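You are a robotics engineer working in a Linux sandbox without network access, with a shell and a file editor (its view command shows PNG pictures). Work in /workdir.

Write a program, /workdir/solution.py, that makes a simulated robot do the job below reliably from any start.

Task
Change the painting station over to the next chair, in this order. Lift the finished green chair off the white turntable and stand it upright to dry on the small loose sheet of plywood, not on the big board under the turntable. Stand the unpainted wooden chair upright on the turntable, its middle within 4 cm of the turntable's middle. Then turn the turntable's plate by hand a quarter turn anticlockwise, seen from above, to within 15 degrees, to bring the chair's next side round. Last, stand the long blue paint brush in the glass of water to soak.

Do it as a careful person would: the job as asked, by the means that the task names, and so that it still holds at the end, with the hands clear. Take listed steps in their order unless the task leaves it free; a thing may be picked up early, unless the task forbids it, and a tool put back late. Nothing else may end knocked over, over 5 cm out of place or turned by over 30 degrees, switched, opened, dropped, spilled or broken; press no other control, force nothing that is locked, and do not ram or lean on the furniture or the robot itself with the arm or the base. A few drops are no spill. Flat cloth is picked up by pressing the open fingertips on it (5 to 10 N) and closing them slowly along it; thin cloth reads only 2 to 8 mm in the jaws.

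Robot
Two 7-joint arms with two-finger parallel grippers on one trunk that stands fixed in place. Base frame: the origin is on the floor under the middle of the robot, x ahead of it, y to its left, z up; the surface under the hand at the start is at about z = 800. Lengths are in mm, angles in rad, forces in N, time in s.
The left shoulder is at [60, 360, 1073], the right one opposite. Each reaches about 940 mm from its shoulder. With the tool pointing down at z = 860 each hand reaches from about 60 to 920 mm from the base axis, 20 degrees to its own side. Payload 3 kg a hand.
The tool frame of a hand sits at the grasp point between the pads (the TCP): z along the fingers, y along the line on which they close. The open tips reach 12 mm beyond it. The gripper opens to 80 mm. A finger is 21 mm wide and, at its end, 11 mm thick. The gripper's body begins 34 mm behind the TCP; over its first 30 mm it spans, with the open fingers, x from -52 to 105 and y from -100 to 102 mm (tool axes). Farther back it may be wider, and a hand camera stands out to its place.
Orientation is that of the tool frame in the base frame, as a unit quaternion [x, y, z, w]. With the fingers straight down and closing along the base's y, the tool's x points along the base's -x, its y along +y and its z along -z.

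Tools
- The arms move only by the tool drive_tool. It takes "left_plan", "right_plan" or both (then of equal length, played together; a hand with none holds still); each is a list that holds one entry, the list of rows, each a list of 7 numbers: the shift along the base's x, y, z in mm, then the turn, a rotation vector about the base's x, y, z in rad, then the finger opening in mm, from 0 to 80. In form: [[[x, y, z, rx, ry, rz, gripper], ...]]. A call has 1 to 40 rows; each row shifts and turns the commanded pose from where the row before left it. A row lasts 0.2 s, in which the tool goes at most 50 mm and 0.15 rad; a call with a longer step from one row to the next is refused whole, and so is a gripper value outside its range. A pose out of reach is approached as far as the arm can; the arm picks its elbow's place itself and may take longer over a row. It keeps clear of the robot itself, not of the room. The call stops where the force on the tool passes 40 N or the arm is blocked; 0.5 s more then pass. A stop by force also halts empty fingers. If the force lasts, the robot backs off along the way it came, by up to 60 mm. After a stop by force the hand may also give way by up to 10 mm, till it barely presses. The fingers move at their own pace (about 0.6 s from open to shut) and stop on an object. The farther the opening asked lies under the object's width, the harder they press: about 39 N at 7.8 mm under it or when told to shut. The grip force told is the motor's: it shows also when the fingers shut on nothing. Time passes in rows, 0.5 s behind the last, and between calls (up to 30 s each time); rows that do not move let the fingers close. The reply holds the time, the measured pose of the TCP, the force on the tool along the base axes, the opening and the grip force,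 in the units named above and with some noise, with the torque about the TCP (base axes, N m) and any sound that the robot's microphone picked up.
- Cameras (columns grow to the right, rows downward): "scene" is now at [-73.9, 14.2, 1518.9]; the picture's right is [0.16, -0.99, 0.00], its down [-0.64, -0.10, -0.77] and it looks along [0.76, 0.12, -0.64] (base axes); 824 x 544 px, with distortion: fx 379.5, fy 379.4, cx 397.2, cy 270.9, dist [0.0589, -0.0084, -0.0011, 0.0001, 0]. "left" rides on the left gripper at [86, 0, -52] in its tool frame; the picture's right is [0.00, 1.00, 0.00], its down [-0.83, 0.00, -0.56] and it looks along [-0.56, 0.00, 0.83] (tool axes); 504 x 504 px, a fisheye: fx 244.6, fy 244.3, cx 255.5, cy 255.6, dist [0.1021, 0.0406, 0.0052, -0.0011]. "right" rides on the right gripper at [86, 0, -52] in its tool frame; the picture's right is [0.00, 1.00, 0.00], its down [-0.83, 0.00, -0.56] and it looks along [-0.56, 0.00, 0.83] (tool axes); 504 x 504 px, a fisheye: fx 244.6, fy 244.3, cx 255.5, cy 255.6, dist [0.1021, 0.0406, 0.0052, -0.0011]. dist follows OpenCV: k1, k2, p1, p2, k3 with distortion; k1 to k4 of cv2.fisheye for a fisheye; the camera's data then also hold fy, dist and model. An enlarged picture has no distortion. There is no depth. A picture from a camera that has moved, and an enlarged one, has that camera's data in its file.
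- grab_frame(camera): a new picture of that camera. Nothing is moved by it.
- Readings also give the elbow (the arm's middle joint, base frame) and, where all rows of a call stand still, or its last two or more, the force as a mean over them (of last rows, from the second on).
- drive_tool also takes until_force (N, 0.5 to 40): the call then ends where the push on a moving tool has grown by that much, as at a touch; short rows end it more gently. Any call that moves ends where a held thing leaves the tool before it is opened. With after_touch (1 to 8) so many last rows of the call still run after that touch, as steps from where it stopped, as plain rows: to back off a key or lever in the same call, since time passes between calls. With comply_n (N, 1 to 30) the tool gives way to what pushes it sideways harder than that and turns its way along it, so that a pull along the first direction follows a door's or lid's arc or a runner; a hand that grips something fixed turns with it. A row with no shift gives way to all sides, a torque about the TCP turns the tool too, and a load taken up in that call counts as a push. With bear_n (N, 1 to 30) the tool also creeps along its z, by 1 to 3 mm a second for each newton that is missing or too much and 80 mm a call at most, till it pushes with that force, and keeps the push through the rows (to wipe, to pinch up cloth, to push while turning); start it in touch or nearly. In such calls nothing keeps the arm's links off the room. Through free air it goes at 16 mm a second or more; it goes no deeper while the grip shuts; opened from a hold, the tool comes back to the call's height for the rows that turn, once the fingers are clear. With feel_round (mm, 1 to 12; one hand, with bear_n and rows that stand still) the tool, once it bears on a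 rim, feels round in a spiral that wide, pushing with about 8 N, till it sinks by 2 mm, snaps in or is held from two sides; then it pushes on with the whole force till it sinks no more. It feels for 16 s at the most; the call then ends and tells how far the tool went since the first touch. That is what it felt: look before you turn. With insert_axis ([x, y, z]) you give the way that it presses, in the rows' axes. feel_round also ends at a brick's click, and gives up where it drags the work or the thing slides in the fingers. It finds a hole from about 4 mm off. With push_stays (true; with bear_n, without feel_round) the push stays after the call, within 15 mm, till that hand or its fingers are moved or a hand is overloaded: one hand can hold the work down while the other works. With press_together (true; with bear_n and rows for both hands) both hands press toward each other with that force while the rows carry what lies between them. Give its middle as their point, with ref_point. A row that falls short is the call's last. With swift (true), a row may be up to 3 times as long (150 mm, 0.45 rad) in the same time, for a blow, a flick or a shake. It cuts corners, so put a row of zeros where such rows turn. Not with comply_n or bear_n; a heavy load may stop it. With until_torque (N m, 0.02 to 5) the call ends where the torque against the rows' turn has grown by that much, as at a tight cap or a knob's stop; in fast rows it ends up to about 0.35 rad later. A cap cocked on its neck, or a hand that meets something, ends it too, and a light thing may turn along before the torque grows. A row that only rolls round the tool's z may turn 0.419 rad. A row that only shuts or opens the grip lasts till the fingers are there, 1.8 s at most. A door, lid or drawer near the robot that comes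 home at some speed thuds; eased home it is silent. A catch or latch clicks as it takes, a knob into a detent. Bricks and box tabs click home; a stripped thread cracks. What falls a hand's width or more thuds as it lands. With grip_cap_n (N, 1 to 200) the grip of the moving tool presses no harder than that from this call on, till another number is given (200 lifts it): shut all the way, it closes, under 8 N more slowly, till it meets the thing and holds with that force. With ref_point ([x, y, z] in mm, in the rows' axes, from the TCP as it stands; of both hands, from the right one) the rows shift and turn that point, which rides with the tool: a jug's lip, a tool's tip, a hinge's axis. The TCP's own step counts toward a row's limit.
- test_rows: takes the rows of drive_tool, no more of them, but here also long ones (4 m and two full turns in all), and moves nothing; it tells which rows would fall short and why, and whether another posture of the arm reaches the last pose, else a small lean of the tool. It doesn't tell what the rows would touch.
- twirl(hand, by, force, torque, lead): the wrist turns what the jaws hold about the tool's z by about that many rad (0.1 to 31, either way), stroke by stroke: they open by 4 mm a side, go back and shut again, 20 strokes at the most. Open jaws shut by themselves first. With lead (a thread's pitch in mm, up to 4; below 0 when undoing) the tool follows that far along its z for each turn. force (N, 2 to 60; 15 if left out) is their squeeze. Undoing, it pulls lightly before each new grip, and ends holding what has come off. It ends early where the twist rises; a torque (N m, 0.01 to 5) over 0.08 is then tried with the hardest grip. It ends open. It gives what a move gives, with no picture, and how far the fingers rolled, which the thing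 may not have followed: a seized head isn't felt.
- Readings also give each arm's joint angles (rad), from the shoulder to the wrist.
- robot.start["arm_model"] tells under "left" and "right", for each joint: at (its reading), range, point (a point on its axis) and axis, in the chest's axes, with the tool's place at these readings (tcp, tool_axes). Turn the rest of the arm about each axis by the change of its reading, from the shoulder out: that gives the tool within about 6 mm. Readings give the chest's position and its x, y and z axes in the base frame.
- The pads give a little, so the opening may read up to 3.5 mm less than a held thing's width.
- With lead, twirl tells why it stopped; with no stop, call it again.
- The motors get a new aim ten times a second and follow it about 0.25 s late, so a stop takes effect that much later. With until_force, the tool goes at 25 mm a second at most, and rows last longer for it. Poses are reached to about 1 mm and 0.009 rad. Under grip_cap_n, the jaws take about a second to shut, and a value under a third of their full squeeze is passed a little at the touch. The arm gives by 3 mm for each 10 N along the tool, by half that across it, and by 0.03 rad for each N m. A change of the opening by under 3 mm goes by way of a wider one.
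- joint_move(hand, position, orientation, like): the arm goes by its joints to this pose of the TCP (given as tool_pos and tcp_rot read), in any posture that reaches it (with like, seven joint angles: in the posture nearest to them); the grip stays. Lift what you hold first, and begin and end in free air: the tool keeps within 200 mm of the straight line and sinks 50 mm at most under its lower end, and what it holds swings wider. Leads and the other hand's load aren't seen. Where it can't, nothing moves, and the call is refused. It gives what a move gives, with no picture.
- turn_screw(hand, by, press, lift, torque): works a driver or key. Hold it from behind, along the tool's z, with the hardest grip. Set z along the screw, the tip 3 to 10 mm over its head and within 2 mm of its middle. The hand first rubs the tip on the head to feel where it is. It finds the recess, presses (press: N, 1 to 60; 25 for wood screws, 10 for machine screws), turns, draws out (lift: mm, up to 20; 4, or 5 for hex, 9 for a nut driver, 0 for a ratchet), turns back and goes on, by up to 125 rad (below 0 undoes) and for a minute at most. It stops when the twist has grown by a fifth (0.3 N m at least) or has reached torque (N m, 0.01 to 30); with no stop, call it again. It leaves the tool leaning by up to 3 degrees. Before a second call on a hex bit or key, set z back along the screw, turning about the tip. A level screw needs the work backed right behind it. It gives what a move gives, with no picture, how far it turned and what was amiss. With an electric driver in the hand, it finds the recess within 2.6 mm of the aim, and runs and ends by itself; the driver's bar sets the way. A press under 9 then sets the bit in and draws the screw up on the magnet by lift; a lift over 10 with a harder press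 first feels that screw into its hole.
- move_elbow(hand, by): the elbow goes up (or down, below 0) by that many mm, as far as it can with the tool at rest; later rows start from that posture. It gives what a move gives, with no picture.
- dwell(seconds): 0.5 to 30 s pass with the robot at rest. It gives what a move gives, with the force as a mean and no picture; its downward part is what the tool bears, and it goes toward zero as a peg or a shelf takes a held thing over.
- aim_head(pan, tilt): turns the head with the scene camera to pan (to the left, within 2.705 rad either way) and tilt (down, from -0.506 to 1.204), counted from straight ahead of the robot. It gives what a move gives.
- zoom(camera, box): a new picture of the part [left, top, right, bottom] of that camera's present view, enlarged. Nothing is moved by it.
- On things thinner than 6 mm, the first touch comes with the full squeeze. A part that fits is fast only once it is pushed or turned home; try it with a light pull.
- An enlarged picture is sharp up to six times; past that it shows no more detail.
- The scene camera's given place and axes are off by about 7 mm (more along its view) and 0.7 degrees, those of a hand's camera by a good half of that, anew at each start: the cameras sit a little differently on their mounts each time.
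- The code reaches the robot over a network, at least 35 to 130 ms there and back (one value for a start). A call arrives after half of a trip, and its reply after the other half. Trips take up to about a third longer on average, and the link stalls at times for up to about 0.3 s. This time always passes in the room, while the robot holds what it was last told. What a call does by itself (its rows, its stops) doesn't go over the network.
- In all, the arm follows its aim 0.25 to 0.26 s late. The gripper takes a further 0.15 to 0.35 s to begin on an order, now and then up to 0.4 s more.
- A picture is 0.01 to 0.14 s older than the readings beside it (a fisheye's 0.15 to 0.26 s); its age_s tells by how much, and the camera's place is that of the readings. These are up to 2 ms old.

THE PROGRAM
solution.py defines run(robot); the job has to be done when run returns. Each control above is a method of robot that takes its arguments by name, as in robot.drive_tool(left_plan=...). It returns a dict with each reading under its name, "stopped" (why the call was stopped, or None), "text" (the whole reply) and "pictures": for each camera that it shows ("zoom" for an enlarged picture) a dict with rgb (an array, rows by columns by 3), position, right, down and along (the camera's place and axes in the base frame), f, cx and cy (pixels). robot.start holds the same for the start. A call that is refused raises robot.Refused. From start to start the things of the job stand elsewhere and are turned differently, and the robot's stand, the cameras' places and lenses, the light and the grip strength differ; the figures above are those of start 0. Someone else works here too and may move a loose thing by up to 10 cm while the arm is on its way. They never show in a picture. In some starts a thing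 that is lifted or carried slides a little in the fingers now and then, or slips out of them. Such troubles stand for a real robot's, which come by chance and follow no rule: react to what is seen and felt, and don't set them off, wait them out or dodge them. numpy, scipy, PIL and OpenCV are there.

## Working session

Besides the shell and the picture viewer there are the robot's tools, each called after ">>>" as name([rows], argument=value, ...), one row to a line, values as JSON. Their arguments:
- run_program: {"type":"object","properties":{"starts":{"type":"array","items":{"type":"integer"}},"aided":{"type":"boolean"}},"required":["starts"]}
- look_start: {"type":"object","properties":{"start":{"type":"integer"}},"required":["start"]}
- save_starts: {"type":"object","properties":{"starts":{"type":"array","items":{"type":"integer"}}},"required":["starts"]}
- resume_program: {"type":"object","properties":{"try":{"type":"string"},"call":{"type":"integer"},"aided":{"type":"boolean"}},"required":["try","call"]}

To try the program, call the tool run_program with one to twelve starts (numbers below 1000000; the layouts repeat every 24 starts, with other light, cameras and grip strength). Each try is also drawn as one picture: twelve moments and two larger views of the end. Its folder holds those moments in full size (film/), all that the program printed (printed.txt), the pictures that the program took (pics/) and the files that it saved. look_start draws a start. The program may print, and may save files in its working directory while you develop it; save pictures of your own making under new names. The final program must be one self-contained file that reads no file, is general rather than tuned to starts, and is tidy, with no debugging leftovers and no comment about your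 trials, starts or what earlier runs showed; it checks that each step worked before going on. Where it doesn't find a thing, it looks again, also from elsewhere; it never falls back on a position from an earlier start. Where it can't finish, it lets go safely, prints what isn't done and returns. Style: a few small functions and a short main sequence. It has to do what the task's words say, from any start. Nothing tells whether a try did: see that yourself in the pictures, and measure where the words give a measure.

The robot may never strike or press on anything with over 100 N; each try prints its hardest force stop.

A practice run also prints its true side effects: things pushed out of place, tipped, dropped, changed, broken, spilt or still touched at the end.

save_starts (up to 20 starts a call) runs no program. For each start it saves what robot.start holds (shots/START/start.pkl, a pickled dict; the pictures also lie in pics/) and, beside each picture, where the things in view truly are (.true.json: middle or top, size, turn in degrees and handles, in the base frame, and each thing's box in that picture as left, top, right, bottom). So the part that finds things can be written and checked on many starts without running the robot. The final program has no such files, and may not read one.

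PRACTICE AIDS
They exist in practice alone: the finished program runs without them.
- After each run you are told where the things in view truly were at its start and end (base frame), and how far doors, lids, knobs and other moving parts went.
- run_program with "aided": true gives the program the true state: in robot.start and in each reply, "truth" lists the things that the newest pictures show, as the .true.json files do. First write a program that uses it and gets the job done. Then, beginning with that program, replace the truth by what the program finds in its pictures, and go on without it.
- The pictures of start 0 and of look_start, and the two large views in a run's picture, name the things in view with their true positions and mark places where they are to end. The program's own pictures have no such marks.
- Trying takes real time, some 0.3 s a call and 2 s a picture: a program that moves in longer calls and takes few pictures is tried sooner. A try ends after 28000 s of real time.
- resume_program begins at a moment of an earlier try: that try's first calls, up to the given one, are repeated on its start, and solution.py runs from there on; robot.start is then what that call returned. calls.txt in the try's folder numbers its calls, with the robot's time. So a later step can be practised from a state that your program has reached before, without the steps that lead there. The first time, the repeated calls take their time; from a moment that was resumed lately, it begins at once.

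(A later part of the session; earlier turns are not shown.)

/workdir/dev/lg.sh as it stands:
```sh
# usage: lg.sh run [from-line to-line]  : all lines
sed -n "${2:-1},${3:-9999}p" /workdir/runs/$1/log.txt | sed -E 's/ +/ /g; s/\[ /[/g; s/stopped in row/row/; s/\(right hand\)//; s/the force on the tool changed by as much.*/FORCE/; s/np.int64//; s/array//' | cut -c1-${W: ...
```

>>> run_program(starts=[200,201,203,204,205,206,207,208,209,210])

```text
start 200: the program ran to its end; ended at 279 s after 130 calls; force stops 0; side effects: none; picture: runs/035_start200/film.png
truly, at the start (base frame, mm): finished model chair middle [941.0, -296.0, 965.0], turned -106.0 degrees; plywood sheet middle [348.0, 219.0, 804.0], turned 98.0 degrees; small wooden chair middle [606.0, -438.0, 885.0], turned 82.0 degrees; turntable top [874.0, -341.0, 880.0], turned -180.0 degrees; turntable plate middle [874.0, -341.0, 872.0], turned to 0.0 degrees (shut 0.0, open 90.0); blue art brush middle [421.0, -382.0, 805.0], turned 106.0 degrees; rinsing glass middle [369.0, -178.0, 846.0], turned -147.0 degrees; teach arm upper link middle [813.0, 108.0, 927.0], turned to -0.0 degrees (shut 0.0, open 60.0); teach arm fore link middle [804.0, 83.0, 890.0], turned to 0.0 degrees (shut 0.0, open 100.0); teach arm hand middle [799.0, 99.0, 838.0], turned to 0.0 degrees (shut 0.0, open 110.0); teach arm swivel middle [837.0, 133.0, 884.0], turned to -0.0 degrees (shut 0.0, open -45.0); lid of the green paint middle [520.0, 295.0, 845.0], turned 180.0 degrees
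truly, at the end (base frame, mm): finished model chair middle [347.0, 213.0, 894.0], turned -6.0 degrees; plywood sheet middle [348.0, 219.0, 804.0], turned 98.0 degrees; small wooden chair middle [874.0, -338.0, 965.0], turned 178.0 degrees; turntable top [874.0, -341.0, 880.0], turned -91.0 degrees; turntable plate middle [874.0, -341.0, 872.0], turned to 88.5 degrees (shut 0.0, open 90.0); blue art brush middle [332.0, -183.0, 901.0], turned 5.0 degrees; rinsing glass middle [369.0, -178.0, 846.0], turned -147.0 degrees; teach arm fore link middle [804.0, 83.0, 890.0], turned to 0.0 degrees (shut 0.0, open 100.0); teach arm upper link middle [813.0, 108.0, 927.0], turned to -0.0 degrees (shut 0.0, open 60.0)
truly, parts that move: turntable plate turns from 0 (shut) to 90 (open) degrees: 0 at the start, -0.2 to 88.5 on the way, 88.5 at the end; teach arm upper link turns from 0 (shut) to 60 (open) degrees: -0 at the start, -0 to -0 on the way, -0 at the end; teach arm fore link turns from 0 (shut) to 100 (open) degrees: 0 at the start, 0 to 0 on the way, 0 at the end; teach arm hand turns from 0 (shut) to 110 (open) degrees: 0 at the start, 0 to 0 on the way, 0 at the end; teach arm swivel turns from 0 (shut) to -45 (open) degrees: -0 at the start, -0 to -0 on the way, -0 at the end; turntable knob turns from -135 (shut) to 135 (open) degrees: -0 at the start, -0 to -0 on the way, -0 at the end; yellow play button slides from 0 (shut) to 1 (open) mm: -0 at the start, -0 to -0 on the way, -0 at the end; power switch turns from 0 (shut) to 28 (open) degrees: 0 at the start, 0 to 0 on the way, 0 at the end
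Done: stand the green chair on the plywood sheet
Trying again: test drop
Done: stand the wooden chair on the turntable
Done: turn the plate a quarter turn
Done: stand the brush in the glass

start 201: the program ran to its end; ended at 325 s after 145 calls; force stops 0; side effects: none; picture: runs/035_start201/film.png
truly, at the start (base frame, mm): finished model chair middle [813.0, -339.0, 965.0], turned 93.0 degrees; plywood sheet middle [359.0, 195.0, 804.0], turned 170.0 degrees; small wooden chair middle [551.0, -443.0, 885.0], turned -120.0 degrees; turntable top [873.0, -341.0, 880.0], turned 180.0 degrees; turntable plate middle [873.0, -341.0, 872.0], turned to 0.0 degrees (shut 0.0, open 90.0); blue art brush middle [390.0, -191.0, 805.0], turned -94.0 degrees; rinsing glass middle [235.0, -76.0, 846.0], turned 8.0 degrees; teach arm upper link middle [813.0, 108.0, 927.0], turned to -0.0 degrees (shut 0.0, open 60.0); teach arm fore link middle [804.0, 82.0, 890.0], turned to 0.0 degrees (shut 0.0, open 100.0); teach arm hand middle [799.0, 98.0, 838.0], turned to 0.0 degrees (shut 0.0, open 110.0); teach arm swivel middle [837.0, 132.0, 884.0], turned to -0.0 degrees (shut 0.0, open -45.0); lid of the blue paint middle [600.0, 295.0, 845.0], turned 180.0 degrees; lid of the green paint middle [520.0, 295.0, 845.0], turned 180.0 degrees; lid of the red paint middle [680.0, 295.0, 845.0], turned 180.0 degrees; pot of blue paint middle [600.0, 295.0, 823.0], turned 180.0 degrees; pot of green paint middle [520.0, 295.0, 823.0], turned 180.0 degrees
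truly, at the end (base frame, mm): finished model chair middle [365.0, 200.0, 894.0], turned 143.0 degrees; plywood sheet middle [359.0, 195.0, 804.0], turned 170.0 degrees; small wooden chair middle [875.0, -338.0, 965.0], turned 4.0 degrees; turntable top [873.0, -341.0, 880.0], turned -89.0 degrees; turntable plate middle [873.0, -341.0, 872.0], turned to 90.7 degrees (shut 0.0, open 90.0); blue art brush middle [198.0, -73.0, 901.0], turned -1.0 degrees; rinsing glass middle [235.0, -76.0, 846.0], turned 8.0 degrees
truly, parts that move: turntable plate turns from 0 (shut) to 90 (open) degrees: 0 at the start, -0.1 to 90.8 on the way, 90.7 at the end; teach arm upper link turns from 0 (shut) to 60 (open) degrees: -0 at the start, -0 to -0 on the way, -0 at the end; teach arm fore link turns from 0 (shut) to 100 (open) degrees: 0 at the start, 0 to 0 on the way, 0 at the end; teach arm hand turns from 0 (shut) to 110 (open) degrees: 0 at the start, 0 to 0 on the way, 0 at the end; teach arm swivel turns from 0 (shut) to -45 (open) degrees: -0 at the start, -0 to -0 on the way, -0 at the end; turntable knob turns from -135 (shut) to 135 (open) degrees: -0 at the start, -0 to -0 on the way, -0 at the end; yellow play button slides from 0 (shut) to 1 (open) mm: -0 at the start, -0 to -0 on the way, -0 at the end; power switch turns from 0 (shut) to 28 (open) degrees: 0 at the start, 0 to 0 on the way, 0 at the end
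Trying again: the hand did not get round the green chair
Done: stand the green chair on the plywood sheet
Trying again: test drop
Done: stand the wooden chair on the turntable
Done: turn the plate a quarter turn
Done: stand the brush in the glass

start 203: the program ran to its end; ended at 319 s after 145 calls; force stops 0; side effects: none; picture: runs/035_start203/film.png
truly, at the start (base frame, mm): finished model chair middle [818.0, -353.0, 965.0], turned -128.0 degrees; plywood sheet middle [329.0, 203.0, 804.0], turned -163.0 degrees; small wooden chair middle [647.0, -368.0, 885.0], turned -99.0 degrees; turntable top [874.0, -341.0, 880.0], turned 180.0 degrees; turntable plate middle [874.0, -341.0, 872.0], turned to -0.0 degrees (shut 0.0, open 90.0); blue art brush middle [409.0, -238.0, 805.0], turned -13.0 degrees; rinsing glass middle [232.0, -136.0, 846.0], turned -93.0 degrees; teach arm upper link middle [813.0, 108.0, 927.0], turned to -0.0 degrees (shut 0.0, open 60.0); teach arm fore link middle [804.0, 83.0, 890.0], turned to 0.0 degrees (shut 0.0, open 100.0); teach arm swivel middle [837.0, 133.0, 884.0], turned to -0.0 degrees (shut 0.0, open -45.0); teach arm hand middle [799.0, 99.0, 838.0], turned to 0.0 degrees (shut 0.0, open 110.0); lid of the blue paint middle [600.0, 295.0, 845.0], turned 180.0 degrees; lid of the green paint middle [520.0, 295.0, 845.0], turned 180.0 degrees; lid of the red paint middle [680.0, 295.0, 845.0], turned 180.0 degrees; pot of blue paint middle [600.0, 295.0, 823.0], turned 180.0 degrees; stirring stick middle [730.0, 245.0, 802.0], turned -4.0 degrees
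truly, at the end (base frame, mm): finished model chair middle [323.0, 198.0, 894.0], turned -43.0 degrees; plywood sheet middle [329.0, 203.0, 804.0], turned -163.0 degrees; small wooden chair middle [873.0, -339.0, 965.0], turned -5.0 degrees; turntable top [874.0, -341.0, 880.0], turned -92.0 degrees; turntable plate middle [874.0, -341.0, 872.0], turned to 88.3 degrees (shut 0.0, open 90.0); blue art brush middle [196.0, -127.0, 901.0], turned -14.0 degrees; rinsing glass middle [232.0, -136.0, 846.0], turned -93.0 degrees
truly, parts that move: turntable plate turns from 0 (shut) to 90 (open) degrees: -0 at the start, -0 to 88.4 on the way, 88.3 at the end; teach arm upper link turns from 0 (shut) to 60 (open) degrees: -0 at the start, -0 to -0 on the way, -0 at the end; teach arm fore link turns from 0 (shut) to 100 (open) degrees: 0 at the start, 0 to 0 on the way, 0 at the end; teach arm swivel turns from 0 (shut) to -45 (open) degrees: -0 at the start, -0 to -0 on the way, -0 at the end; teach arm hand turns from 0 (shut) to 110 (open) degrees: 0 at the start, 0 to 0 on the way, 0 at the end
Done: stand the green chair on the plywood sheet
Trying again: test drop
Done: stand the wooden chair on the turntable
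Done: turn the plate a quarter turn
Trying again: the hand was stopped: stopped in row 10 (right hand): the held thing left the tool; the commanded pose is now the measured one
Done: stand the brush in the glass

start 204: the program ran to its end; ended at 552 s after 207 calls; force stops 0; side effects: none; picture: runs/035_start204/film.png
truly, at the start (base frame, mm): finished model chair middle [868.0, -315.0, 965.0], turned -137.0 degrees; plywood sheet middle [386.0, 308.0, 804.0], turned -63.0 degrees; small wooden chair middle [679.0, -469.0, 885.0], turned -140.0 degrees; turntable top [923.0, -341.0, 880.0], turned 180.0 degrees; turntable plate middle [923.0, -341.0, 872.0], turned to 0.0 degrees (shut 0.0, open 90.0); blue art brush middle [486.0, -35.0, 805.0], turned 12.0 degrees; rinsing glass middle [483.0, -201.0, 846.0], turned 154.0 degrees
truly, at the end (base frame, mm): finished model chair middle [382.0, 305.0, 894.0], turned -48.0 degrees; plywood sheet middle [386.0, 308.0, 804.0], turned -63.0 degrees; small wooden chair middle [926.0, -338.0, 965.0], turned 44.0 degrees; turntable top [923.0, -341.0, 880.0], turned -90.0 degrees; turntable plate middle [923.0, -341.0, 872.0], turned to 89.8 degrees (shut 0.0, open 90.0); blue art brush middle [463.0, -233.0, 901.0], turned 55.0 degrees; rinsing glass middle [483.0, -201.0, 846.0], turned 154.0 degrees; teach arm upper link middle [863.0, 108.0, 927.0], turned to -0.0 degrees (shut 0.0, open 60.0); teach arm fore link middle [854.0, 82.0, 890.0], turned to 0.0 degrees (shut 0.0, open 100.0); teach arm hand middle [849.0, 98.0, 838.0], turned to 0.0 degrees (shut 0.0, open 110.0); teach arm swivel middle [887.0, 132.0, 884.0], turned to -0.0 degrees (shut 0.0, open -45.0); lid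 of the green paint middle [570.0, 295.0, 845.0], turned 180.0 degrees
truly, parts that move: turntable plate turns from 0 (shut) to 90 (open) degrees: 0 at the start, 0 to 89.8 on the way, 89.8 at the end; teach arm fore link turns from 0 (shut) to 100 (open) degrees: 0 at the start, 0 to 0 on the way, 0 at the end; teach arm upper link turns from 0 (shut) to 60 (open) degrees: -0 at the start, -0 to -0 on the way, -0 at the end; teach arm hand turns from 0 (shut) to 110 (open) degrees: 0 at the start, 0 to 0 on the way, 0 at the end; teach arm swivel turns from 0 (shut) to -45 (open) degrees: -0 at the start, -0 to -0 on the way, -0 at the end; turntable knob turns from -135 (shut) to 135 (open) degrees: -0 at the start, -0 to -0 on the way, -0 at the end
Done: stand the green chair on the plywood sheet
Trying again: test drop
Trying again: the hand was stopped: stopped in row 6 (right hand): the held thing left the tool; the commanded pose is now the measured one
Trying again: the wooden chair has slipped out
Done: stand the wooden chair on the turntable
Done: turn the plate a quarter turn
Trying again: the brush is not where it was
Done: stand the brush in the glass

start 205: the program ran to its end; ended at 916 s after 302 calls; force stops 1, the hardest at 40 N; side effects: none; picture: runs/035_start205/film.png
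truly, at the start (base frame, mm): finished model chair middle [977.0, -339.0, 965.0], turned 122.0 degrees; plywood sheet middle [350.0, 224.0, 804.0], turned -176.0 degrees; small wooden chair middle [619.0, -460.0, 885.0], turned 148.0 degrees; turntable top [924.0, -391.0, 880.0], turned -180.0 degrees; turntable plate middle [924.0, -391.0, 872.0], turned to 0.0 degrees (shut 0.0, open 90.0); blue art brush middle [334.0, -461.0, 805.0], turned 6.0 degrees; rinsing glass middle [501.0, -282.0, 846.0], turned 85.0 degrees; lid of the green paint middle [570.0, 245.0, 845.0], turned 180.0 degrees; pot of green paint middle [570.0, 245.0, 823.0], turned 180.0 degrees
truly, at the end (base frame, mm): finished model chair middle [344.0, 229.0, 894.0], turned -115.0 degrees; plywood sheet middle [350.0, 224.0, 804.0], turned -176.0 degrees; small wooden chair middle [920.0, -393.0, 965.0], turned -64.0 degrees; turntable top [924.0, -391.0, 880.0], turned -94.0 degrees; turntable plate middle [924.0, -391.0, 872.0], turned to 86.3 degrees (shut 0.0, open 90.0); blue art brush middle [497.0, -321.0, 900.0], turned 81.0 degrees; rinsing glass middle [501.0, -282.0, 846.0], turned 85.0 degrees; teach arm fore link middle [854.0, 33.0, 890.0], turned to 0.0 degrees (shut 0.0, open 100.0); teach arm upper link middle [863.0, 58.0, 927.0], turned to -0.0 degrees (shut 0.0, open 60.0)
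truly, parts that move: turntable plate turns from 0 (shut) to 90 (open) degrees: 0 at the start, -0.2 to 86.5 on the way, 86.3 at the end; teach arm upper link turns from 0 (shut) to 60 (open) degrees: -0 at the start, -0 to -0 on the way, -0 at the end; teach arm fore link turns from 0 (shut) to 100 (open) degrees: 0 at the start, 0 to 0 on the way, 0 at the end; teach arm hand turns from 0 (shut) to 110 (open) degrees: 0 at the start, 0 to 0 on the way, 0 at the end; teach arm swivel turns from 0 (shut) to -45 (open) degrees: -0 at the start, -0 to -0 on the way, -0 at the end; turntable knob turns from -135 (shut) to 135 (open) degrees: -0 at the start, -0 to -0 on the way, -0 at the end; yellow play button slides from 0 (shut) to 1 (open) mm: -0 at the start, -0 to -0 on the way, -0 at the end; power switch turns from 0 (shut) to 28 (open) degrees: 0 at the start, 0 to 0 on the way, 0 at the end
Done: stand the green chair on the plywood sheet
Trying again: test drop
Done: stand the wooden chair on the turntable
Done: turn the plate a quarter turn
Trying again: the jaws closed to 0 mm, not on the brush
Done: stand the brush in the glass

start 206: the program ran to its end; ended at 595 s after 220 calls; force stops 0; side effects: none; picture: runs/035_start206/film.png
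truly, at the start (base frame, mm): finished model chair middle [861.0, -255.0, 965.0], turned -170.0 degrees; plywood sheet middle [450.0, 110.0, 804.0], turned 172.0 degrees; small wooden chair middle [623.0, -354.0, 885.0], turned 137.0 degrees; turntable top [874.0, -341.0, 880.0], turned -180.0 degrees; turntable plate middle [874.0, -341.0, 872.0], turned to 0.0 degrees (shut 0.0, open 90.0); blue art brush middle [416.0, -65.0, 805.0], turned -2.0 degrees; rinsing glass middle [224.0, -164.0, 846.0], turned -1.0 degrees; teach arm upper link middle [813.0, 108.0, 927.0], turned to -0.0 degrees (shut 0.0, open 60.0); teach arm fore link middle [804.0, 83.0, 890.0], turned to 0.0 degrees (shut 0.0, open 100.0); lid of the green paint middle [520.0, 295.0, 845.0], turned 180.0 degrees; lid of the blue paint middle [600.0, 295.0, 845.0], turned 180.0 degrees; pot of green paint middle [520.0, 295.0, 823.0], turned 180.0 degrees; teach arm hand middle [799.0, 99.0, 838.0], turned to 0.0 degrees (shut 0.0, open 110.0)
truly, at the end (base frame, mm): finished model chair middle [445.0, 113.0, 894.0], turned -113.0 degrees; plywood sheet middle [450.0, 110.0, 804.0], turned 172.0 degrees; small wooden chair middle [877.0, -361.0, 965.0], turned -82.0 degrees; turntable plate middle [874.0, -341.0, 872.0], turned to 86.6 degrees (shut 0.0, open 90.0); blue art brush middle [190.0, -180.0, 901.0], turned 23.0 degrees; rinsing glass middle [224.0, -164.0, 846.0], turned -1.0 degrees
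truly, parts that move: turntable plate turns from 0 (shut) to 90 (open) degrees: 0 at the start, -0.2 to 86.6 on the way, 86.6 at the end; teach arm upper link turns from 0 (shut) to 60 (open) degrees: -0 at the start, -0 to -0 on the way, -0 at the end; teach arm fore link turns from 0 (shut) to 100 (open) degrees: 0 at the start, 0 to 0 on the way, 0 at the end; teach arm hand turns from 0 (shut) to 110 (open) degrees: 0 at the start, 0 to 0 on the way, 0 at the end; teach arm swivel turns from 0 (shut) to -45 (open) degrees: -0 at the start, -0 to -0 on the way, -0 at the end; turntable knob turns from -135 (shut) to 135 (open) degrees: -0 at the start, -0 to -0 on the way, -0 at the end; yellow play button slides from 0 (shut) to 1 (open) mm: -0 at the start, -0 to -0 on the way, -0 at the end
Trying again: the hand was stopped: stopped in row 17 (right hand): the held thing left the tool; the commanded pose is now the measured one
Done: stand the green chair on the plywood sheet
Trying again: test drop
Done: stand the wooden chair on the turntable
Done: turn the plate a quarter turn
Done: stand the brush in the glass

start 207: the program ran to its end; ended at 327 s after 135 calls; force stops 0; side effects: none; picture: runs/035_start207/film.png
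truly, at the start (base frame, mm): finished model chair middle [927.0, -389.0, 965.0], turned -174.0 degrees; plywood sheet middle [494.0, 111.0, 804.0], turned 125.0 degrees; small wooden chair middle [677.0, -415.0, 885.0], turned -156.0 degrees; turntable top [924.0, -341.0, 880.0], turned -180.0 degrees; turntable plate middle [924.0, -341.0, 872.0], turned to 0.0 degrees (shut 0.0, open 90.0); blue art brush middle [406.0, -404.0, 805.0], turned 10.0 degrees; rinsing glass middle [310.0, -244.0, 846.0], turned -93.0 degrees; teach arm upper link middle [863.0, 108.0, 927.0], turned to -0.0 degrees (shut 0.0, open 60.0); teach arm fore link middle [854.0, 83.0, 890.0], turned to 0.0 degrees (shut 0.0, open 100.0); lid of the green paint middle [570.0, 295.0, 845.0], turned 180.0 degrees; lid of the blue paint middle [650.0, 295.0, 845.0], turned 180.0 degrees
truly, at the end (base frame, mm): finished model chair middle [497.0, 120.0, 894.0], turned -173.0 degrees; plywood sheet middle [494.0, 111.0, 804.0], turned 125.0 degrees; small wooden chair middle [925.0, -339.0, 965.0], turned -169.0 degrees; turntable top [924.0, -341.0, 880.0], turned -93.0 degrees; turntable plate middle [924.0, -341.0, 872.0], turned to 87.2 degrees (shut 0.0, open 90.0); blue art brush middle [273.0, -249.0, 901.0], turned 7.0 degrees; rinsing glass middle [310.0, -244.0, 846.0], turned -93.0 degrees
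truly, parts that move: turntable plate turns from 0 (shut) to 90 (open) degrees: 0 at the start, 0 to 87.2 on the way, 87.2 at the end; teach arm upper link turns from 0 (shut) to 60 (open) degrees: -0 at the start, -0 to -0 on the way, -0 at the end; teach arm fore link turns from 0 (shut) to 100 (open) degrees: 0 at the start, 0 to 0 on the way, 0 at the end; teach arm hand turns from 0 (shut) to 110 (open) degrees: 0 at the start, 0 to 0 on the way, 0 at the end; teach arm swivel turns from 0 (shut) to -45 (open) degrees: -0 at the start, -0 to -0 on the way, -0 at the end; turntable knob turns from -135 (shut) to 135 (open) degrees: -0 at the start, -0 to -0 on the way, -0 at the end
Done: stand the green chair on the plywood sheet
Trying again: a move was refused: row 2 steps farther than a row can; nothing moved
Done: stand the wooden chair on the turntable
Done: turn the plate a quarter turn
Done: stand the brush in the glass

start 208: the program ran to its end; ended at 754 s after 284 calls; force stops 0; side effects: none; picture: runs/035_start208/film.png
truly, at the start (base frame, mm): finished model chair middle [969.0, -377.0, 965.0], turned -120.0 degrees; plywood sheet middle [435.0, 11.0, 804.0], turned -42.0 degrees; small wooden chair middle [702.0, -475.0, 885.0], turned 69.0 degrees; turntable top [924.0, -391.0, 880.0], turned -180.0 degrees; turntable plate middle [924.0, -391.0, 872.0], turned to 0.0 degrees (shut 0.0, open 90.0); blue art brush middle [340.0, -424.0, 805.0], turned 139.0 degrees; rinsing glass middle [494.0, -346.0, 846.0], turned 62.0 degrees; lid of the green paint middle [570.0, 245.0, 845.0], turned 180.0 degrees; pot of green paint middle [570.0, 245.0, 823.0], turned 180.0 degrees; lid of the blue paint middle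 [650.0, 245.0, 845.0], turned 180.0 degrees
truly, at the end (base frame, mm): finished model chair middle [432.0, 18.0, 894.0], turned -147.0 degrees; plywood sheet middle [435.0, 11.0, 804.0], turned -42.0 degrees; small wooden chair middle [923.0, -388.0, 965.0], turned -106.0 degrees; turntable top [924.0, -391.0, 880.0], turned -91.0 degrees; turntable plate middle [924.0, -391.0, 872.0], turned to 89.0 degrees (shut 0.0, open 90.0); blue art brush middle [457.0, -349.0, 901.0], turned 2.0 degrees; rinsing glass middle [495.0, -345.0, 846.0], turned 62.0 degrees; teach arm upper link middle [863.0, 58.0, 927.0], turned to -0.0 degrees (shut 0.0, open 60.0); teach arm fore link middle [854.0, 33.0, 890.0], turned to 0.0 degrees (shut 0.0, open 100.0)
truly, parts that move: turntable plate turns from 0 (shut) to 90 (open) degrees: 0 at the start, 0 to 89.2 on the way, 89 at the end; teach arm upper link turns from 0 (shut) to 60 (open) degrees: -0 at the start, -0 to -0 on the way, -0 at the end; teach arm fore link turns from 0 (shut) to 100 (open) degrees: 0 at the start, 0 to 0 on the way, 0 at the end; teach arm hand turns from 0 (shut) to 110 (open) degrees: 0 at the start, 0 to 0 on the way, 0 at the end; teach arm swivel turns from 0 (shut) to -45 (open) degrees: -0 at the start, -0 to -0 on the way, -0 at the end; turntable knob turns from -135 (shut) to 135 (open) degrees: -0 at the start, -0 to -0 on the way, -0 at the end; yellow play button slides from 0 (shut) to 1 (open) mm: -0 at the start, -0 to -0 on the way, -0 at the end; power switch turns from 0 (shut) to 28 (open) degrees: 0 at the start, 0 to 0 on the way, 0 at the end
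Done: stand the green chair on the plywood sheet
Trying again: the hand was stopped: stopped in row 10 (right hand): the held thing left the tool; the commanded pose is now the measured one
Done: stand the wooden chair on the turntable
Done: turn the plate a quarter turn
Trying again: the hand did not get round the brush
Trying again: the hand did not get round the brush
Trying again: the hand did not get round the brush
Trying again: the jaws closed to 0 mm, not on the brush
Trying again: the jaws closed to 0 mm, not on the brush
Trying again: the hand did not get round the brush
Done: stand the brush in the glass

start 209: the program ran to its end; ended at 345 s after 138 calls; force stops 0; side effects: none; picture: runs/035_start209/film.png
truly, at the start (base frame, mm): finished model chair middle [917.0, -345.0, 965.0], turned -11.0 degrees; plywood sheet middle [426.0, 226.0, 804.0], turned 90.0 degrees; small wooden chair middle [669.0, -425.0, 885.0], turned -77.0 degrees; turntable top [923.0, -391.0, 880.0], turned 180.0 degrees; turntable plate middle [923.0, -391.0, 872.0], turned to 0.0 degrees (shut 0.0, open 90.0); blue art brush middle [416.0, -419.0, 805.0], turned 83.0 degrees; rinsing glass middle [458.0, 2.0, 846.0], turned 135.0 degrees; lid of the green paint middle [570.0, 245.0, 845.0], turned 180.0 degrees
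truly, at the end (base frame, mm): finished model chair middle [431.0, 219.0, 894.0], turned 46.0 degrees; plywood sheet middle [426.0, 226.0, 804.0], turned 90.0 degrees; small wooden chair middle [923.0, -393.0, 965.0], turned 43.0 degrees; turntable top [923.0, -391.0, 880.0], turned -93.0 degrees; turntable plate middle [923.0, -391.0, 872.0], turned to 86.9 degrees (shut 0.0, open 90.0); blue art brush middle [423.0, 14.0, 901.0], turned -20.0 degrees; rinsing glass middle [458.0, 2.0, 846.0], turned 135.0 degrees; teach arm upper link middle [863.0, 58.0, 927.0], turned to -0.0 degrees (shut 0.0, open 60.0); teach arm fore link middle [854.0, 32.0, 890.0], turned to 0.0 degrees (shut 0.0, open 100.0); teach arm hand middle [849.0, 48.0, 838.0], turned to 0.0 degrees (shut 0.0, open 110.0); teach arm swivel middle [887.0, 82.0, 884.0], turned to -0.0 degrees (shut 0.0, open -45.0); lid of the green paint middle [570.0, 245.0, 845.0], turned 180.0 degrees; lid of the blue paint middle [650.0, 245.0, 845.0], turned 180.0 degrees; pot of green paint middle [570.0, 245.0, 823.0], turned 180.0 degrees; pot of blue paint middle [650.0, 245.0, 823.0], turned 180.0 degrees; lid of the red paint middle [730.0, 245.0, 845.0], turned 180.0 degrees
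truly, parts that move: turntable plate turns from 0 (shut) to 90 (open) degrees: 0 at the start, 0 to 87 on the way, 86.9 at the end; turntable knob turns from -135 (shut) to 135 (open) degrees: -0 at the start, -0 to -0 on the way, -0 at the end; teach arm fore link turns from 0 (shut) to 100 (open) degrees: 0 at the start, 0 to 0 on the way, 0 at the end; yellow play button slides from 0 (shut) to 1 (open) mm: -0 at the start, -0 to -0 on the way, -0 at the end; teach arm upper link turns from 0 (shut) to 60 (open) degrees: -0 at the start, -0 to -0 on the way, -0 at the end; power switch turns from 0 (shut) to 28 (open) degrees: 0 at the start, 0 to 0 on the way, 0 at the end; teach arm hand turns from 0 (shut) to 110 (open) degrees: 0 at the start, 0 to 0 on the way, 0 at the end; teach arm swivel turns from 0 (shut) to -45 (open) degrees: -0 at the start, -0 to -0 on the way, -0 at the end
Done: stand the green chair on the plywood sheet
Trying again: test drop
Done: stand the wooden chair on the turntable
Done: turn the plate a quarter turn
Done: stand the brush in the glass

start 210: the program ran to its end; ended at 444 s after 171 calls; force stops 0; side effects: none; picture: runs/035_start210/film.png
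truly, at the start (base frame, mm): finished model chair middle [958.0, -354.0, 965.0], turned -39.0 degrees; plywood sheet middle [299.0, 202.0, 804.0], turned 23.0 degrees; small wooden chair middle [698.0, -445.0, 885.0], turned -45.0 degrees; turntable top [874.0, -341.0, 880.0], turned 180.0 degrees; turntable plate middle [874.0, -341.0, 872.0], turned to -0.0 degrees (shut 0.0, open 90.0); blue art brush middle [351.0, -333.0, 805.0], turned 20.0 degrees; rinsing glass middle [459.0, -66.0, 846.0], turned -70.0 degrees; teach arm upper link middle [813.0, 108.0, 927.0], turned to -0.0 degrees (shut 0.0, open 60.0)
truly, at the end (base frame, mm): finished model chair middle [302.0, 195.0, 894.0], turned 53.0 degrees; plywood sheet middle [299.0, 202.0, 804.0], turned 23.0 degrees; small wooden chair middle [873.0, -343.0, 965.0], turned 121.0 degrees; turntable top [874.0, -341.0, 880.0], turned -90.0 degrees; turntable plate middle [874.0, -341.0, 872.0], turned to 89.7 degrees (shut 0.0, open 90.0); blue art brush middle [432.0, -40.0, 901.0], turned -44.0 degrees; rinsing glass middle [459.0, -66.0, 846.0], turned -70.0 degrees
truly, parts that move: turntable plate turns from 0 (shut) to 90 (open) degrees: -0 at the start, -0.1 to 89.7 on the way, 89.7 at the end; teach arm upper link turns from 0 (shut) to 60 (open) degrees: -0 at the start, -0 to -0 on the way, -0 at the end; teach arm fore link turns from 0 (shut) to 100 (open) degrees: 0 at the start, 0 to 0 on the way, 0 at the end; teach arm swivel turns from 0 (shut) to -45 (open) degrees: -0 at the start, -0 to -0 on the way, -0 at the end; teach arm hand turns from 0 (shut) to 110 (open) degrees: 0 at the start, 0 to 0 on the way, 0 at the end; turntable knob turns from -135 (shut) to 135 (open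) degrees: -0 at the start, -0 to -0 on the way, -0 at the end; yellow play button slides from 0 (shut) to 1 (open) mm: -0 at the start, -0 to -0 on the way, -0 at the end
Done: stand the green chair on the plywood sheet
Trying again: test drop
Done: stand the wooden chair on the turntable
Done: turn the plate a quarter turn
Done: stand the brush in the glass
```

```bash
cd /workdir; W=150 sh dev/lg.sh 035_start205 | grep -E "PLAN|RAISED|SAY| ok|search|DROPP|passed|40 N|hold " | tail -n +14 | cut -c1-150; grep -n "40" runs/035_start205/log.txt | grep -i "force" | grep -v changed | cut -c1-250 | head
```

```text
[188] search green chair 150 0.73 [337.5 230.8 838.8] yaw 65.3 tilt 178.1
[212] search green chair 150 0.73 [343.3 230. 894. ] yaw -118.7 tilt 0.0
[213] SAY Done: stand the green chair on the plywood sheet
[224] PLAN wooden chair to turntable ((24), 8, ([28. , -37.4, 143.8]), 'z', [0.14, -0.26, -0.95])
[256] pick ok
[268] DROPPED
[268] put RAISED Failed('test drop')
[268] SAY Trying again: test drop
[336] search wooden chair 150 0.34 [756.2 -307.2 910.4] yaw 51.7 tilt 26.1
[468] search wooden chair 280 0.84 [500. -516. 827.9] yaw 95.4 tilt 130.2
[489] PLAN wooden chair None
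[610] push_clear ok
[672] search wooden chair 150 0.91 [498.3 -519. 825. ] yaw 91.0 tilt 129.4
[684] PLAN wooden chair None
[776] push_clear ok
[814] search wooden chair 150 0.91 [500.4 -520.1 824.7] yaw 94.5 tilt 129.6
[820] PLAN wooden chair None
[886] push_clear ok
[925] search wooden chair 150 0.89 [505.9 -496.5 824.4] yaw 112.3 tilt 129.7
[1017] PLAN wooden chair to board ((70), 10, ([28.5, -25. , 28. ]), 'z', [-0.09, -0.04, -1.0])
[1058] pick ok
[1075] hold wooden chair shift 5.6 [535.9 -12.3 951.9] yaw -134.0 tilt 129.3 assumed [534.7 -15.7 953.4] yaw -134.9 tilt 129.2
[1093] hold wooden chair shift 5.7 [536.3 -16.1 824.8] yaw -134.8 tilt 129.3 assumed [535.3 -19.4 826.6] yaw -135.9 tilt 129.1
[1097] put ok
[1119] search wooden chair 150 0.81 [536.8 -15.7 823.6] yaw -135.5 tilt 129.5
[1128] PLAN wooden chair to turntable ((202), 67, ([0. , -33. , 128.5]), 'z', [-0.17, 0.2, -0.96])
[1168] pick ok
[1186] hold wooden chair shift 4.4 [924.5 -388. 1090. ] yaw -150.5 tilt 0.9 assumed [921.8 -389.3 1091.5] yaw -150.1 tilt 0.2
[1206] hold wooden chair shift 4.3 [922.4 -389.9 967.4] yaw -149.9 tilt 0.6 assumed [919.6 -390.8 968.7] yaw -149.5 tilt 0.6
[1212] put ok
[1219] search wooden chair 150 0.91 [922.7 -386.4 965. ] yaw -151.8 tilt 0.0
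[1219] SAY Done: stand the wooden chair on the turntable
[1247] drag_plate ok
[1255] search wooden chair 150 0.94 [922. -390.1 965. ] yaw -63.4 tilt 0.0
[1255] SAY Done: turn the plate a quarter turn
[1275] PLAN brush to board ((64), 6, ([53. , 0. , 11.3]), 'z', [-0.26, -0.02, -0.97])
[1317] pick RAISED Failed('the jaws closed to 0 mm, not on the brush')
[1317] SAY Trying again: the jaws closed to 0 mm, not on the brush
[1325] search brush 150 0.86 [376. -527.2 803.6] yaw -7.7 tilt 0.0
[1330] search brush 150 0.86 [375.5 -527.4 803.6] yaw -7.9 tilt 0.0
[1332] PLAN brush None
[1372] push_clear ok
[1381] search brush 150 0.89 [377.9 -519.7 803.6] yaw -7.7 tilt 0.0
[1382] PLAN brush None
[1419] push_clear ok
[1430] search brush 150 0.90 [377.9 -514.1 803.6] yaw -8.7 tilt 0.0
[1431] PLAN brush None
[1464] #240 drive r t 746.9 [344.1 -529.4 815.1] F [-0.6 0.8 0.6] w 14.0 {'until_force': 2.2} row 31 : the force on the tool passed its limit at 40 N 
[1471] push_clear ok
[1480] search brush 150 0.91 [380.5 -497.9 803.6] yaw -17.2 tilt 0.0
[1482] PLAN brush None
[1522] push_clear ok
[1530] search brush 150 0.91 [385.1 -487.3 803.6] yaw -18.7 tilt 0.0
[1531] PLAN brush None
[1576] push_clear ok
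[1585] search brush 150 0.93 [417.8 -423. 803.6] yaw -46.4 tilt 0.0
[1589] PLAN brush to glass ((4), 6, ([-44. , 0. , 11.3]), 'z', [-0.18, 0.19, -0.97])
[1614] pick ok
[1663] put ok
[1670] search brush 150 0.91 [498.6 -315.4 898.8] yaw 80.1 tilt 60.0
[1671] SAY Done: stand the brush in the glass
280:[1409]   #224 drive r t 696.1 [ 387.6 -537.9  832. ] F [ 0.5 -0.7  0.3] w 0.0 {'until_force': 3}  
297:[1459]   #239 drive r t 740.3 [ 344.  -529.8  831.9] F [0.3 0.1 0.1] w 0.3 {'until_force': 3}  
298:[1464]   #240 drive r t 746.9 [ 344.1 -529.4  815.1] F [-0.6  0.8  0.6] w 14.0 {'until_force': 2.2} stopped in row 31 (right hand): the force on the tool passed its limit at 40 N (the readings are from after th 
331:[1573]   #269 drive r t 841.8 [ 402.6 -427.8  817.3] F [-0.7 -1.1  0.6] w 0.0 {'until_force': 5}  
332:[1576]   #270 drive r t 845.1 [ 400.5 -437.7  887.8] F [-0.8 -0.2 -0.2] w 0.0 {'until_force': 5}  
```

```bash
cd /workdir; n=$(grep -n "Done: turn the plate" runs/035_start208/log.txt | cut -d: -f1); W=140 sh dev/lg.sh 035_start208 $n | grep -E "PLAN|RAISED|SAY| ok|search|FORCE|track brush" | cut -c1-140 | head -60
```

```text
[358] SAY Done: turn the plate a quarter turn
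[374] PLAN brush to glass ((0), 6, ([-37., 0., 9.]), 'z', [0.0, 0.0, -1.0])
[398] track brush True 0.95 [342.7 -423.7 803.6] yaw 139.5 tilt 0.0
[407] track brush True 0.96 [340.1 -422.6 803.6] yaw 139.3 tilt 0.0
[412] #109 drive r t 247.8 [368.2 -447.1 811.9] F [0. -0.2 -0.1] w 33.9 {'until_force': 2.2} row 17 : FORCE
[414] pick ok
[445] #118 drive r t 279.4 [473.9 -363.1 939.3] F [-0.5 0. -0.2] w 4.8 {'until_force': 2.2} row 40 : FORCE
[453] put ok
[463] search brush 150 0.85 [404.2 -472.5 803.6] yaw -158.1 tilt 0.0
[475] search brush 150 0.83 [405. -471.9 803.6] yaw -157.2 tilt 0.0
[482] PLAN brush to glass ((3), 6, ([-30. , 0. , 11.3]), 'z', [-0.24, -0.1, -0.97])
[492] track brush True 0.92 [404.1 -473. 803.6] yaw -157.7 tilt 0.0
[500] track brush True 1.00 [401.7 -473.5 803.6] yaw -158.2 tilt 0.0
[504] #139 drive r t 314.6 [439.5 -458.6 855.8] F [0.2 -1. 0.3] w 33.6 {'until_force': 3} row 9 : FORCE
[510] pick RAISED Failed('the hand did not get round the brush')
[510] SAY Trying again: the hand did not get round the brush
[520] search brush 150 0.83 [405.2 -472.1 803.6] yaw -157.0 tilt 0.0
[527] PLAN brush to glass ((3), 6, ([-30. , 0. , 11.3]), 'z', [-0.24, -0.1, -0.97])
[540] track brush True 0.93 [404.1 -472.7 803.6] yaw -158.0 tilt 0.0
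[549] track brush True 1.00 [401. -473.8 803.6] yaw -158.3 tilt 0.0
[552] #153 drive r t 339.8 [440.2 -458.4 856.9] F [-0.4 0.2 1.4] w 34.4 {'until_force': 3} row 9 : FORCE
[558] pick RAISED Failed('the hand did not get round the brush')
[558] SAY Trying again: the hand did not get round the brush
[566] search brush 150 0.84 [405.3 -472.4 803.6] yaw -156.9 tilt 0.0
[684] PLAN brush to board ((1), 6, ([-37., 0., 9.]), 'z', [0.0, 0.0, -1.0])
[712] track brush True 0.94 [403.7 -473.2 803.6] yaw -157.9 tilt 0.0
[720] track brush True 0.82 [407.1 -471.8 803.6] yaw -158.1 tilt 0.0
[724] #167 drive r t 393.2 [442.4 -457.4 827.4] F [-0.3 -0.1 0.1] w 33.9 {'until_force': 3} row 16 : FORCE
[729] pick RAISED Failed('the hand did not get round the brush')
[729] SAY Trying again: the hand did not get round the brush
[740] search brush 150 0.84 [404.9 -472.7 803.6] yaw -156.9 tilt 0.0
[842] PLAN brush to board ((1), 6, ([-37., 0., 9.]), 'z', [0.0, 0.0, -1.0])
[864] track brush True 0.94 [403.6 -473. 803.6] yaw -158.1 tilt 0.0
[871] track brush True 0.82 [408. -471.5 803.6] yaw -158.0 tilt 0.0
[876] #182 drive r t 449.3 [442.4 -457.9 819.6] F [-0.8 -0.6 0.3] w 33.4 {'until_force': 2.2} row 6 : FORCE
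[886] pick RAISED Failed('the jaws closed to 0 mm, not on the brush')
[886] SAY Trying again: the jaws closed to 0 mm, not on the brush
[893] search brush 150 0.83 [405.3 -472.5 803.6] yaw -156.8 tilt 0.0
[995] PLAN brush to board ((1), 6, ([-37., 0., 9.]), 'z', [0.0, 0.0, -1.0])
[1020] track brush True 0.93 [404. -473.1 803.6] yaw -157.8 tilt 0.0
[1027] track brush True 0.82 [407.9 -471.8 803.6] yaw -158.0 tilt 0.0
[1032] #199 drive r t 508.7 [441.5 -457. 818.4] F [-0.2 -0.2 -0.6] w 33.8 {'until_force': 2.2} row 6 : FORCE
[1041] pick RAISED Failed('the jaws closed to 0 mm, not on the brush')
[1041] SAY Trying again: the jaws closed to 0 mm, not on the brush
[1048] search brush 150 0.85 [405.6 -472.1 803.6] yaw -157.2 tilt 0.0
[1113] PLAN brush to board ((11), 6, ([-52., 0., 9.]), 'z', [0.0, 0.0, -1.0])
[1138] track brush True 0.94 [403.3 -473.3 803.6] yaw -157.8 tilt 0.0
[1146] track brush True 0.60 [401.4 -474.5 803.6] yaw -157.9 tilt 0.0
[1151] #215 drive r t 566.8 [448.8 -454.4 842.3] F [0. -0.1 0. ] w 33.7 {'until_force': 3} row 12 : FORCE
[1156] pick RAISED Failed('the hand did not get round the brush')
[1156] SAY Trying again: the hand did not get round the brush
[1163] search brush 150 0.83 [405.1 -472.1 803.6] yaw -157.0 tilt 0.0
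[1236] PLAN brush to board ((1), 6, ([-37., 0., 9.]), 'z', [0.0, 0.0, -1.0])
[1261] track brush True 0.93 [404.1 -472.9 803.6] yaw -157.8 tilt 0.0
[1267] track brush True 0.82 [407.4 -471.6 803.6] yaw -158.0 tilt 0.0
[1275] #230 drive r t 624.4 [441.6 -457. 811.9] F [-1.8 0.9 -0.1] w 34.2 {'until_force': 2.2} row 15 : FORCE
[1278] pick ok
[1299] #239 drive r t 642.6 [651.3 -439.6 813.2] F [-1.4 0.1 0.2] w 4.8 {'until_force': 2.2} row 27 : FORCE
[1308] put ok
[1315] search brush 150 0.89 [609.6 -439.3 803.6] yaw -179.1 tilt 0.0
```

```bash
cd /workdir; ls; ls src dev; cat dev/mk.sh dev/dbg.sh; wc -l src/*.py
```

```text
__pycache__
dev
pics
runs
shots
solution.py
src
src_v1
src_v2
src_v3
src_v4
src_v5
src_v6
start0
dev:
__pycache__
bench.py
c0.txt
c1.txt
cam.py
cand0.pkl
cand1.pkl
candA.pkl
candB.pkl
chk.py
dbg.sh
e.py
e1.py
ed.py
exp1.py
exp2.py
exp3.py
exph.py
fallen.pkl
feat0.pkl
feat1.pkl
fitchair.py
hb.py
hb2.py
hb3.py
hb4.py
hb5.py
hb6.py
lg.sh
lib.py
lib_old.py
m0.png
m1.png
m2.png
mk.sh
model0.py
mont.py
o0.png
o1.png
o2.png
probe_list.txt
show.py
sim.py
slips.py
solution_013.py
summ.py
t1.py
t10.py
t11.py
t12.py
t13.py
t14.py
t15.py
t16.py
t17.py
t18.py
t19.py
t2.py
t20.py
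t21.py
t22.py
t23.py
t24.py
t25.py
t26.py
t27.py
t28.py
t29.py
t3.py
t30.py
t31.py
t32.py
t33.py
t34.py
t35.py
t36.py
t37.py
t38.py
t39.py
t4.py
t40.py
t41.py
t42.py
t43.py
t44.py
t45.py
t46.py
t47.py
t48.py
t49.py
t5.py
t50.py
t51.py
t52.py
t53.py
t54.py
t55.py
t56.py
t57.py
t58.py
t59.py
t6.py
t60.py
t61.py
t62.py
t63.py
t64.py
t65.py
t66.py
t67.py
t68.py
t69.py
t7.py
t70.py
t71.py
t72.py
t73.py
t74.py
t75.py
t76.py
t77.py
t8.py
t9.py
tips.py
truep.pkl
upright.pkl
util.py
views.pkl
waitfor.sh
z_debug.py
z_drop.py
z_drop2.py
z_resume.py
z_wall.py

src:
a_geom.py
b_arm.py
c_things.py
d_vision.py
e_find.py
f_station.py
g_eyes.py
h_hand.py
m_main.py
cd /workdir; cat src/[a-y]_*.py > dev/lib.py; python3 -m py_compile dev/lib.py
cd /workdir; sh dev/mk.sh && cat dev/lib.py dev/z_debug.py > solution.py && python3 -m py_compile solution.py && python3 -m pyflakes solution.py 2>/dev/null
  117 src/a_geom.py
  144 src/b_arm.py
  213 src/c_things.py
  213 src/d_vision.py
   69 src/e_find.py
  107 src/f_station.py
  180 src/g_eyes.py
  355 src/h_hand.py
   79 src/m_main.py
 1477 total
```

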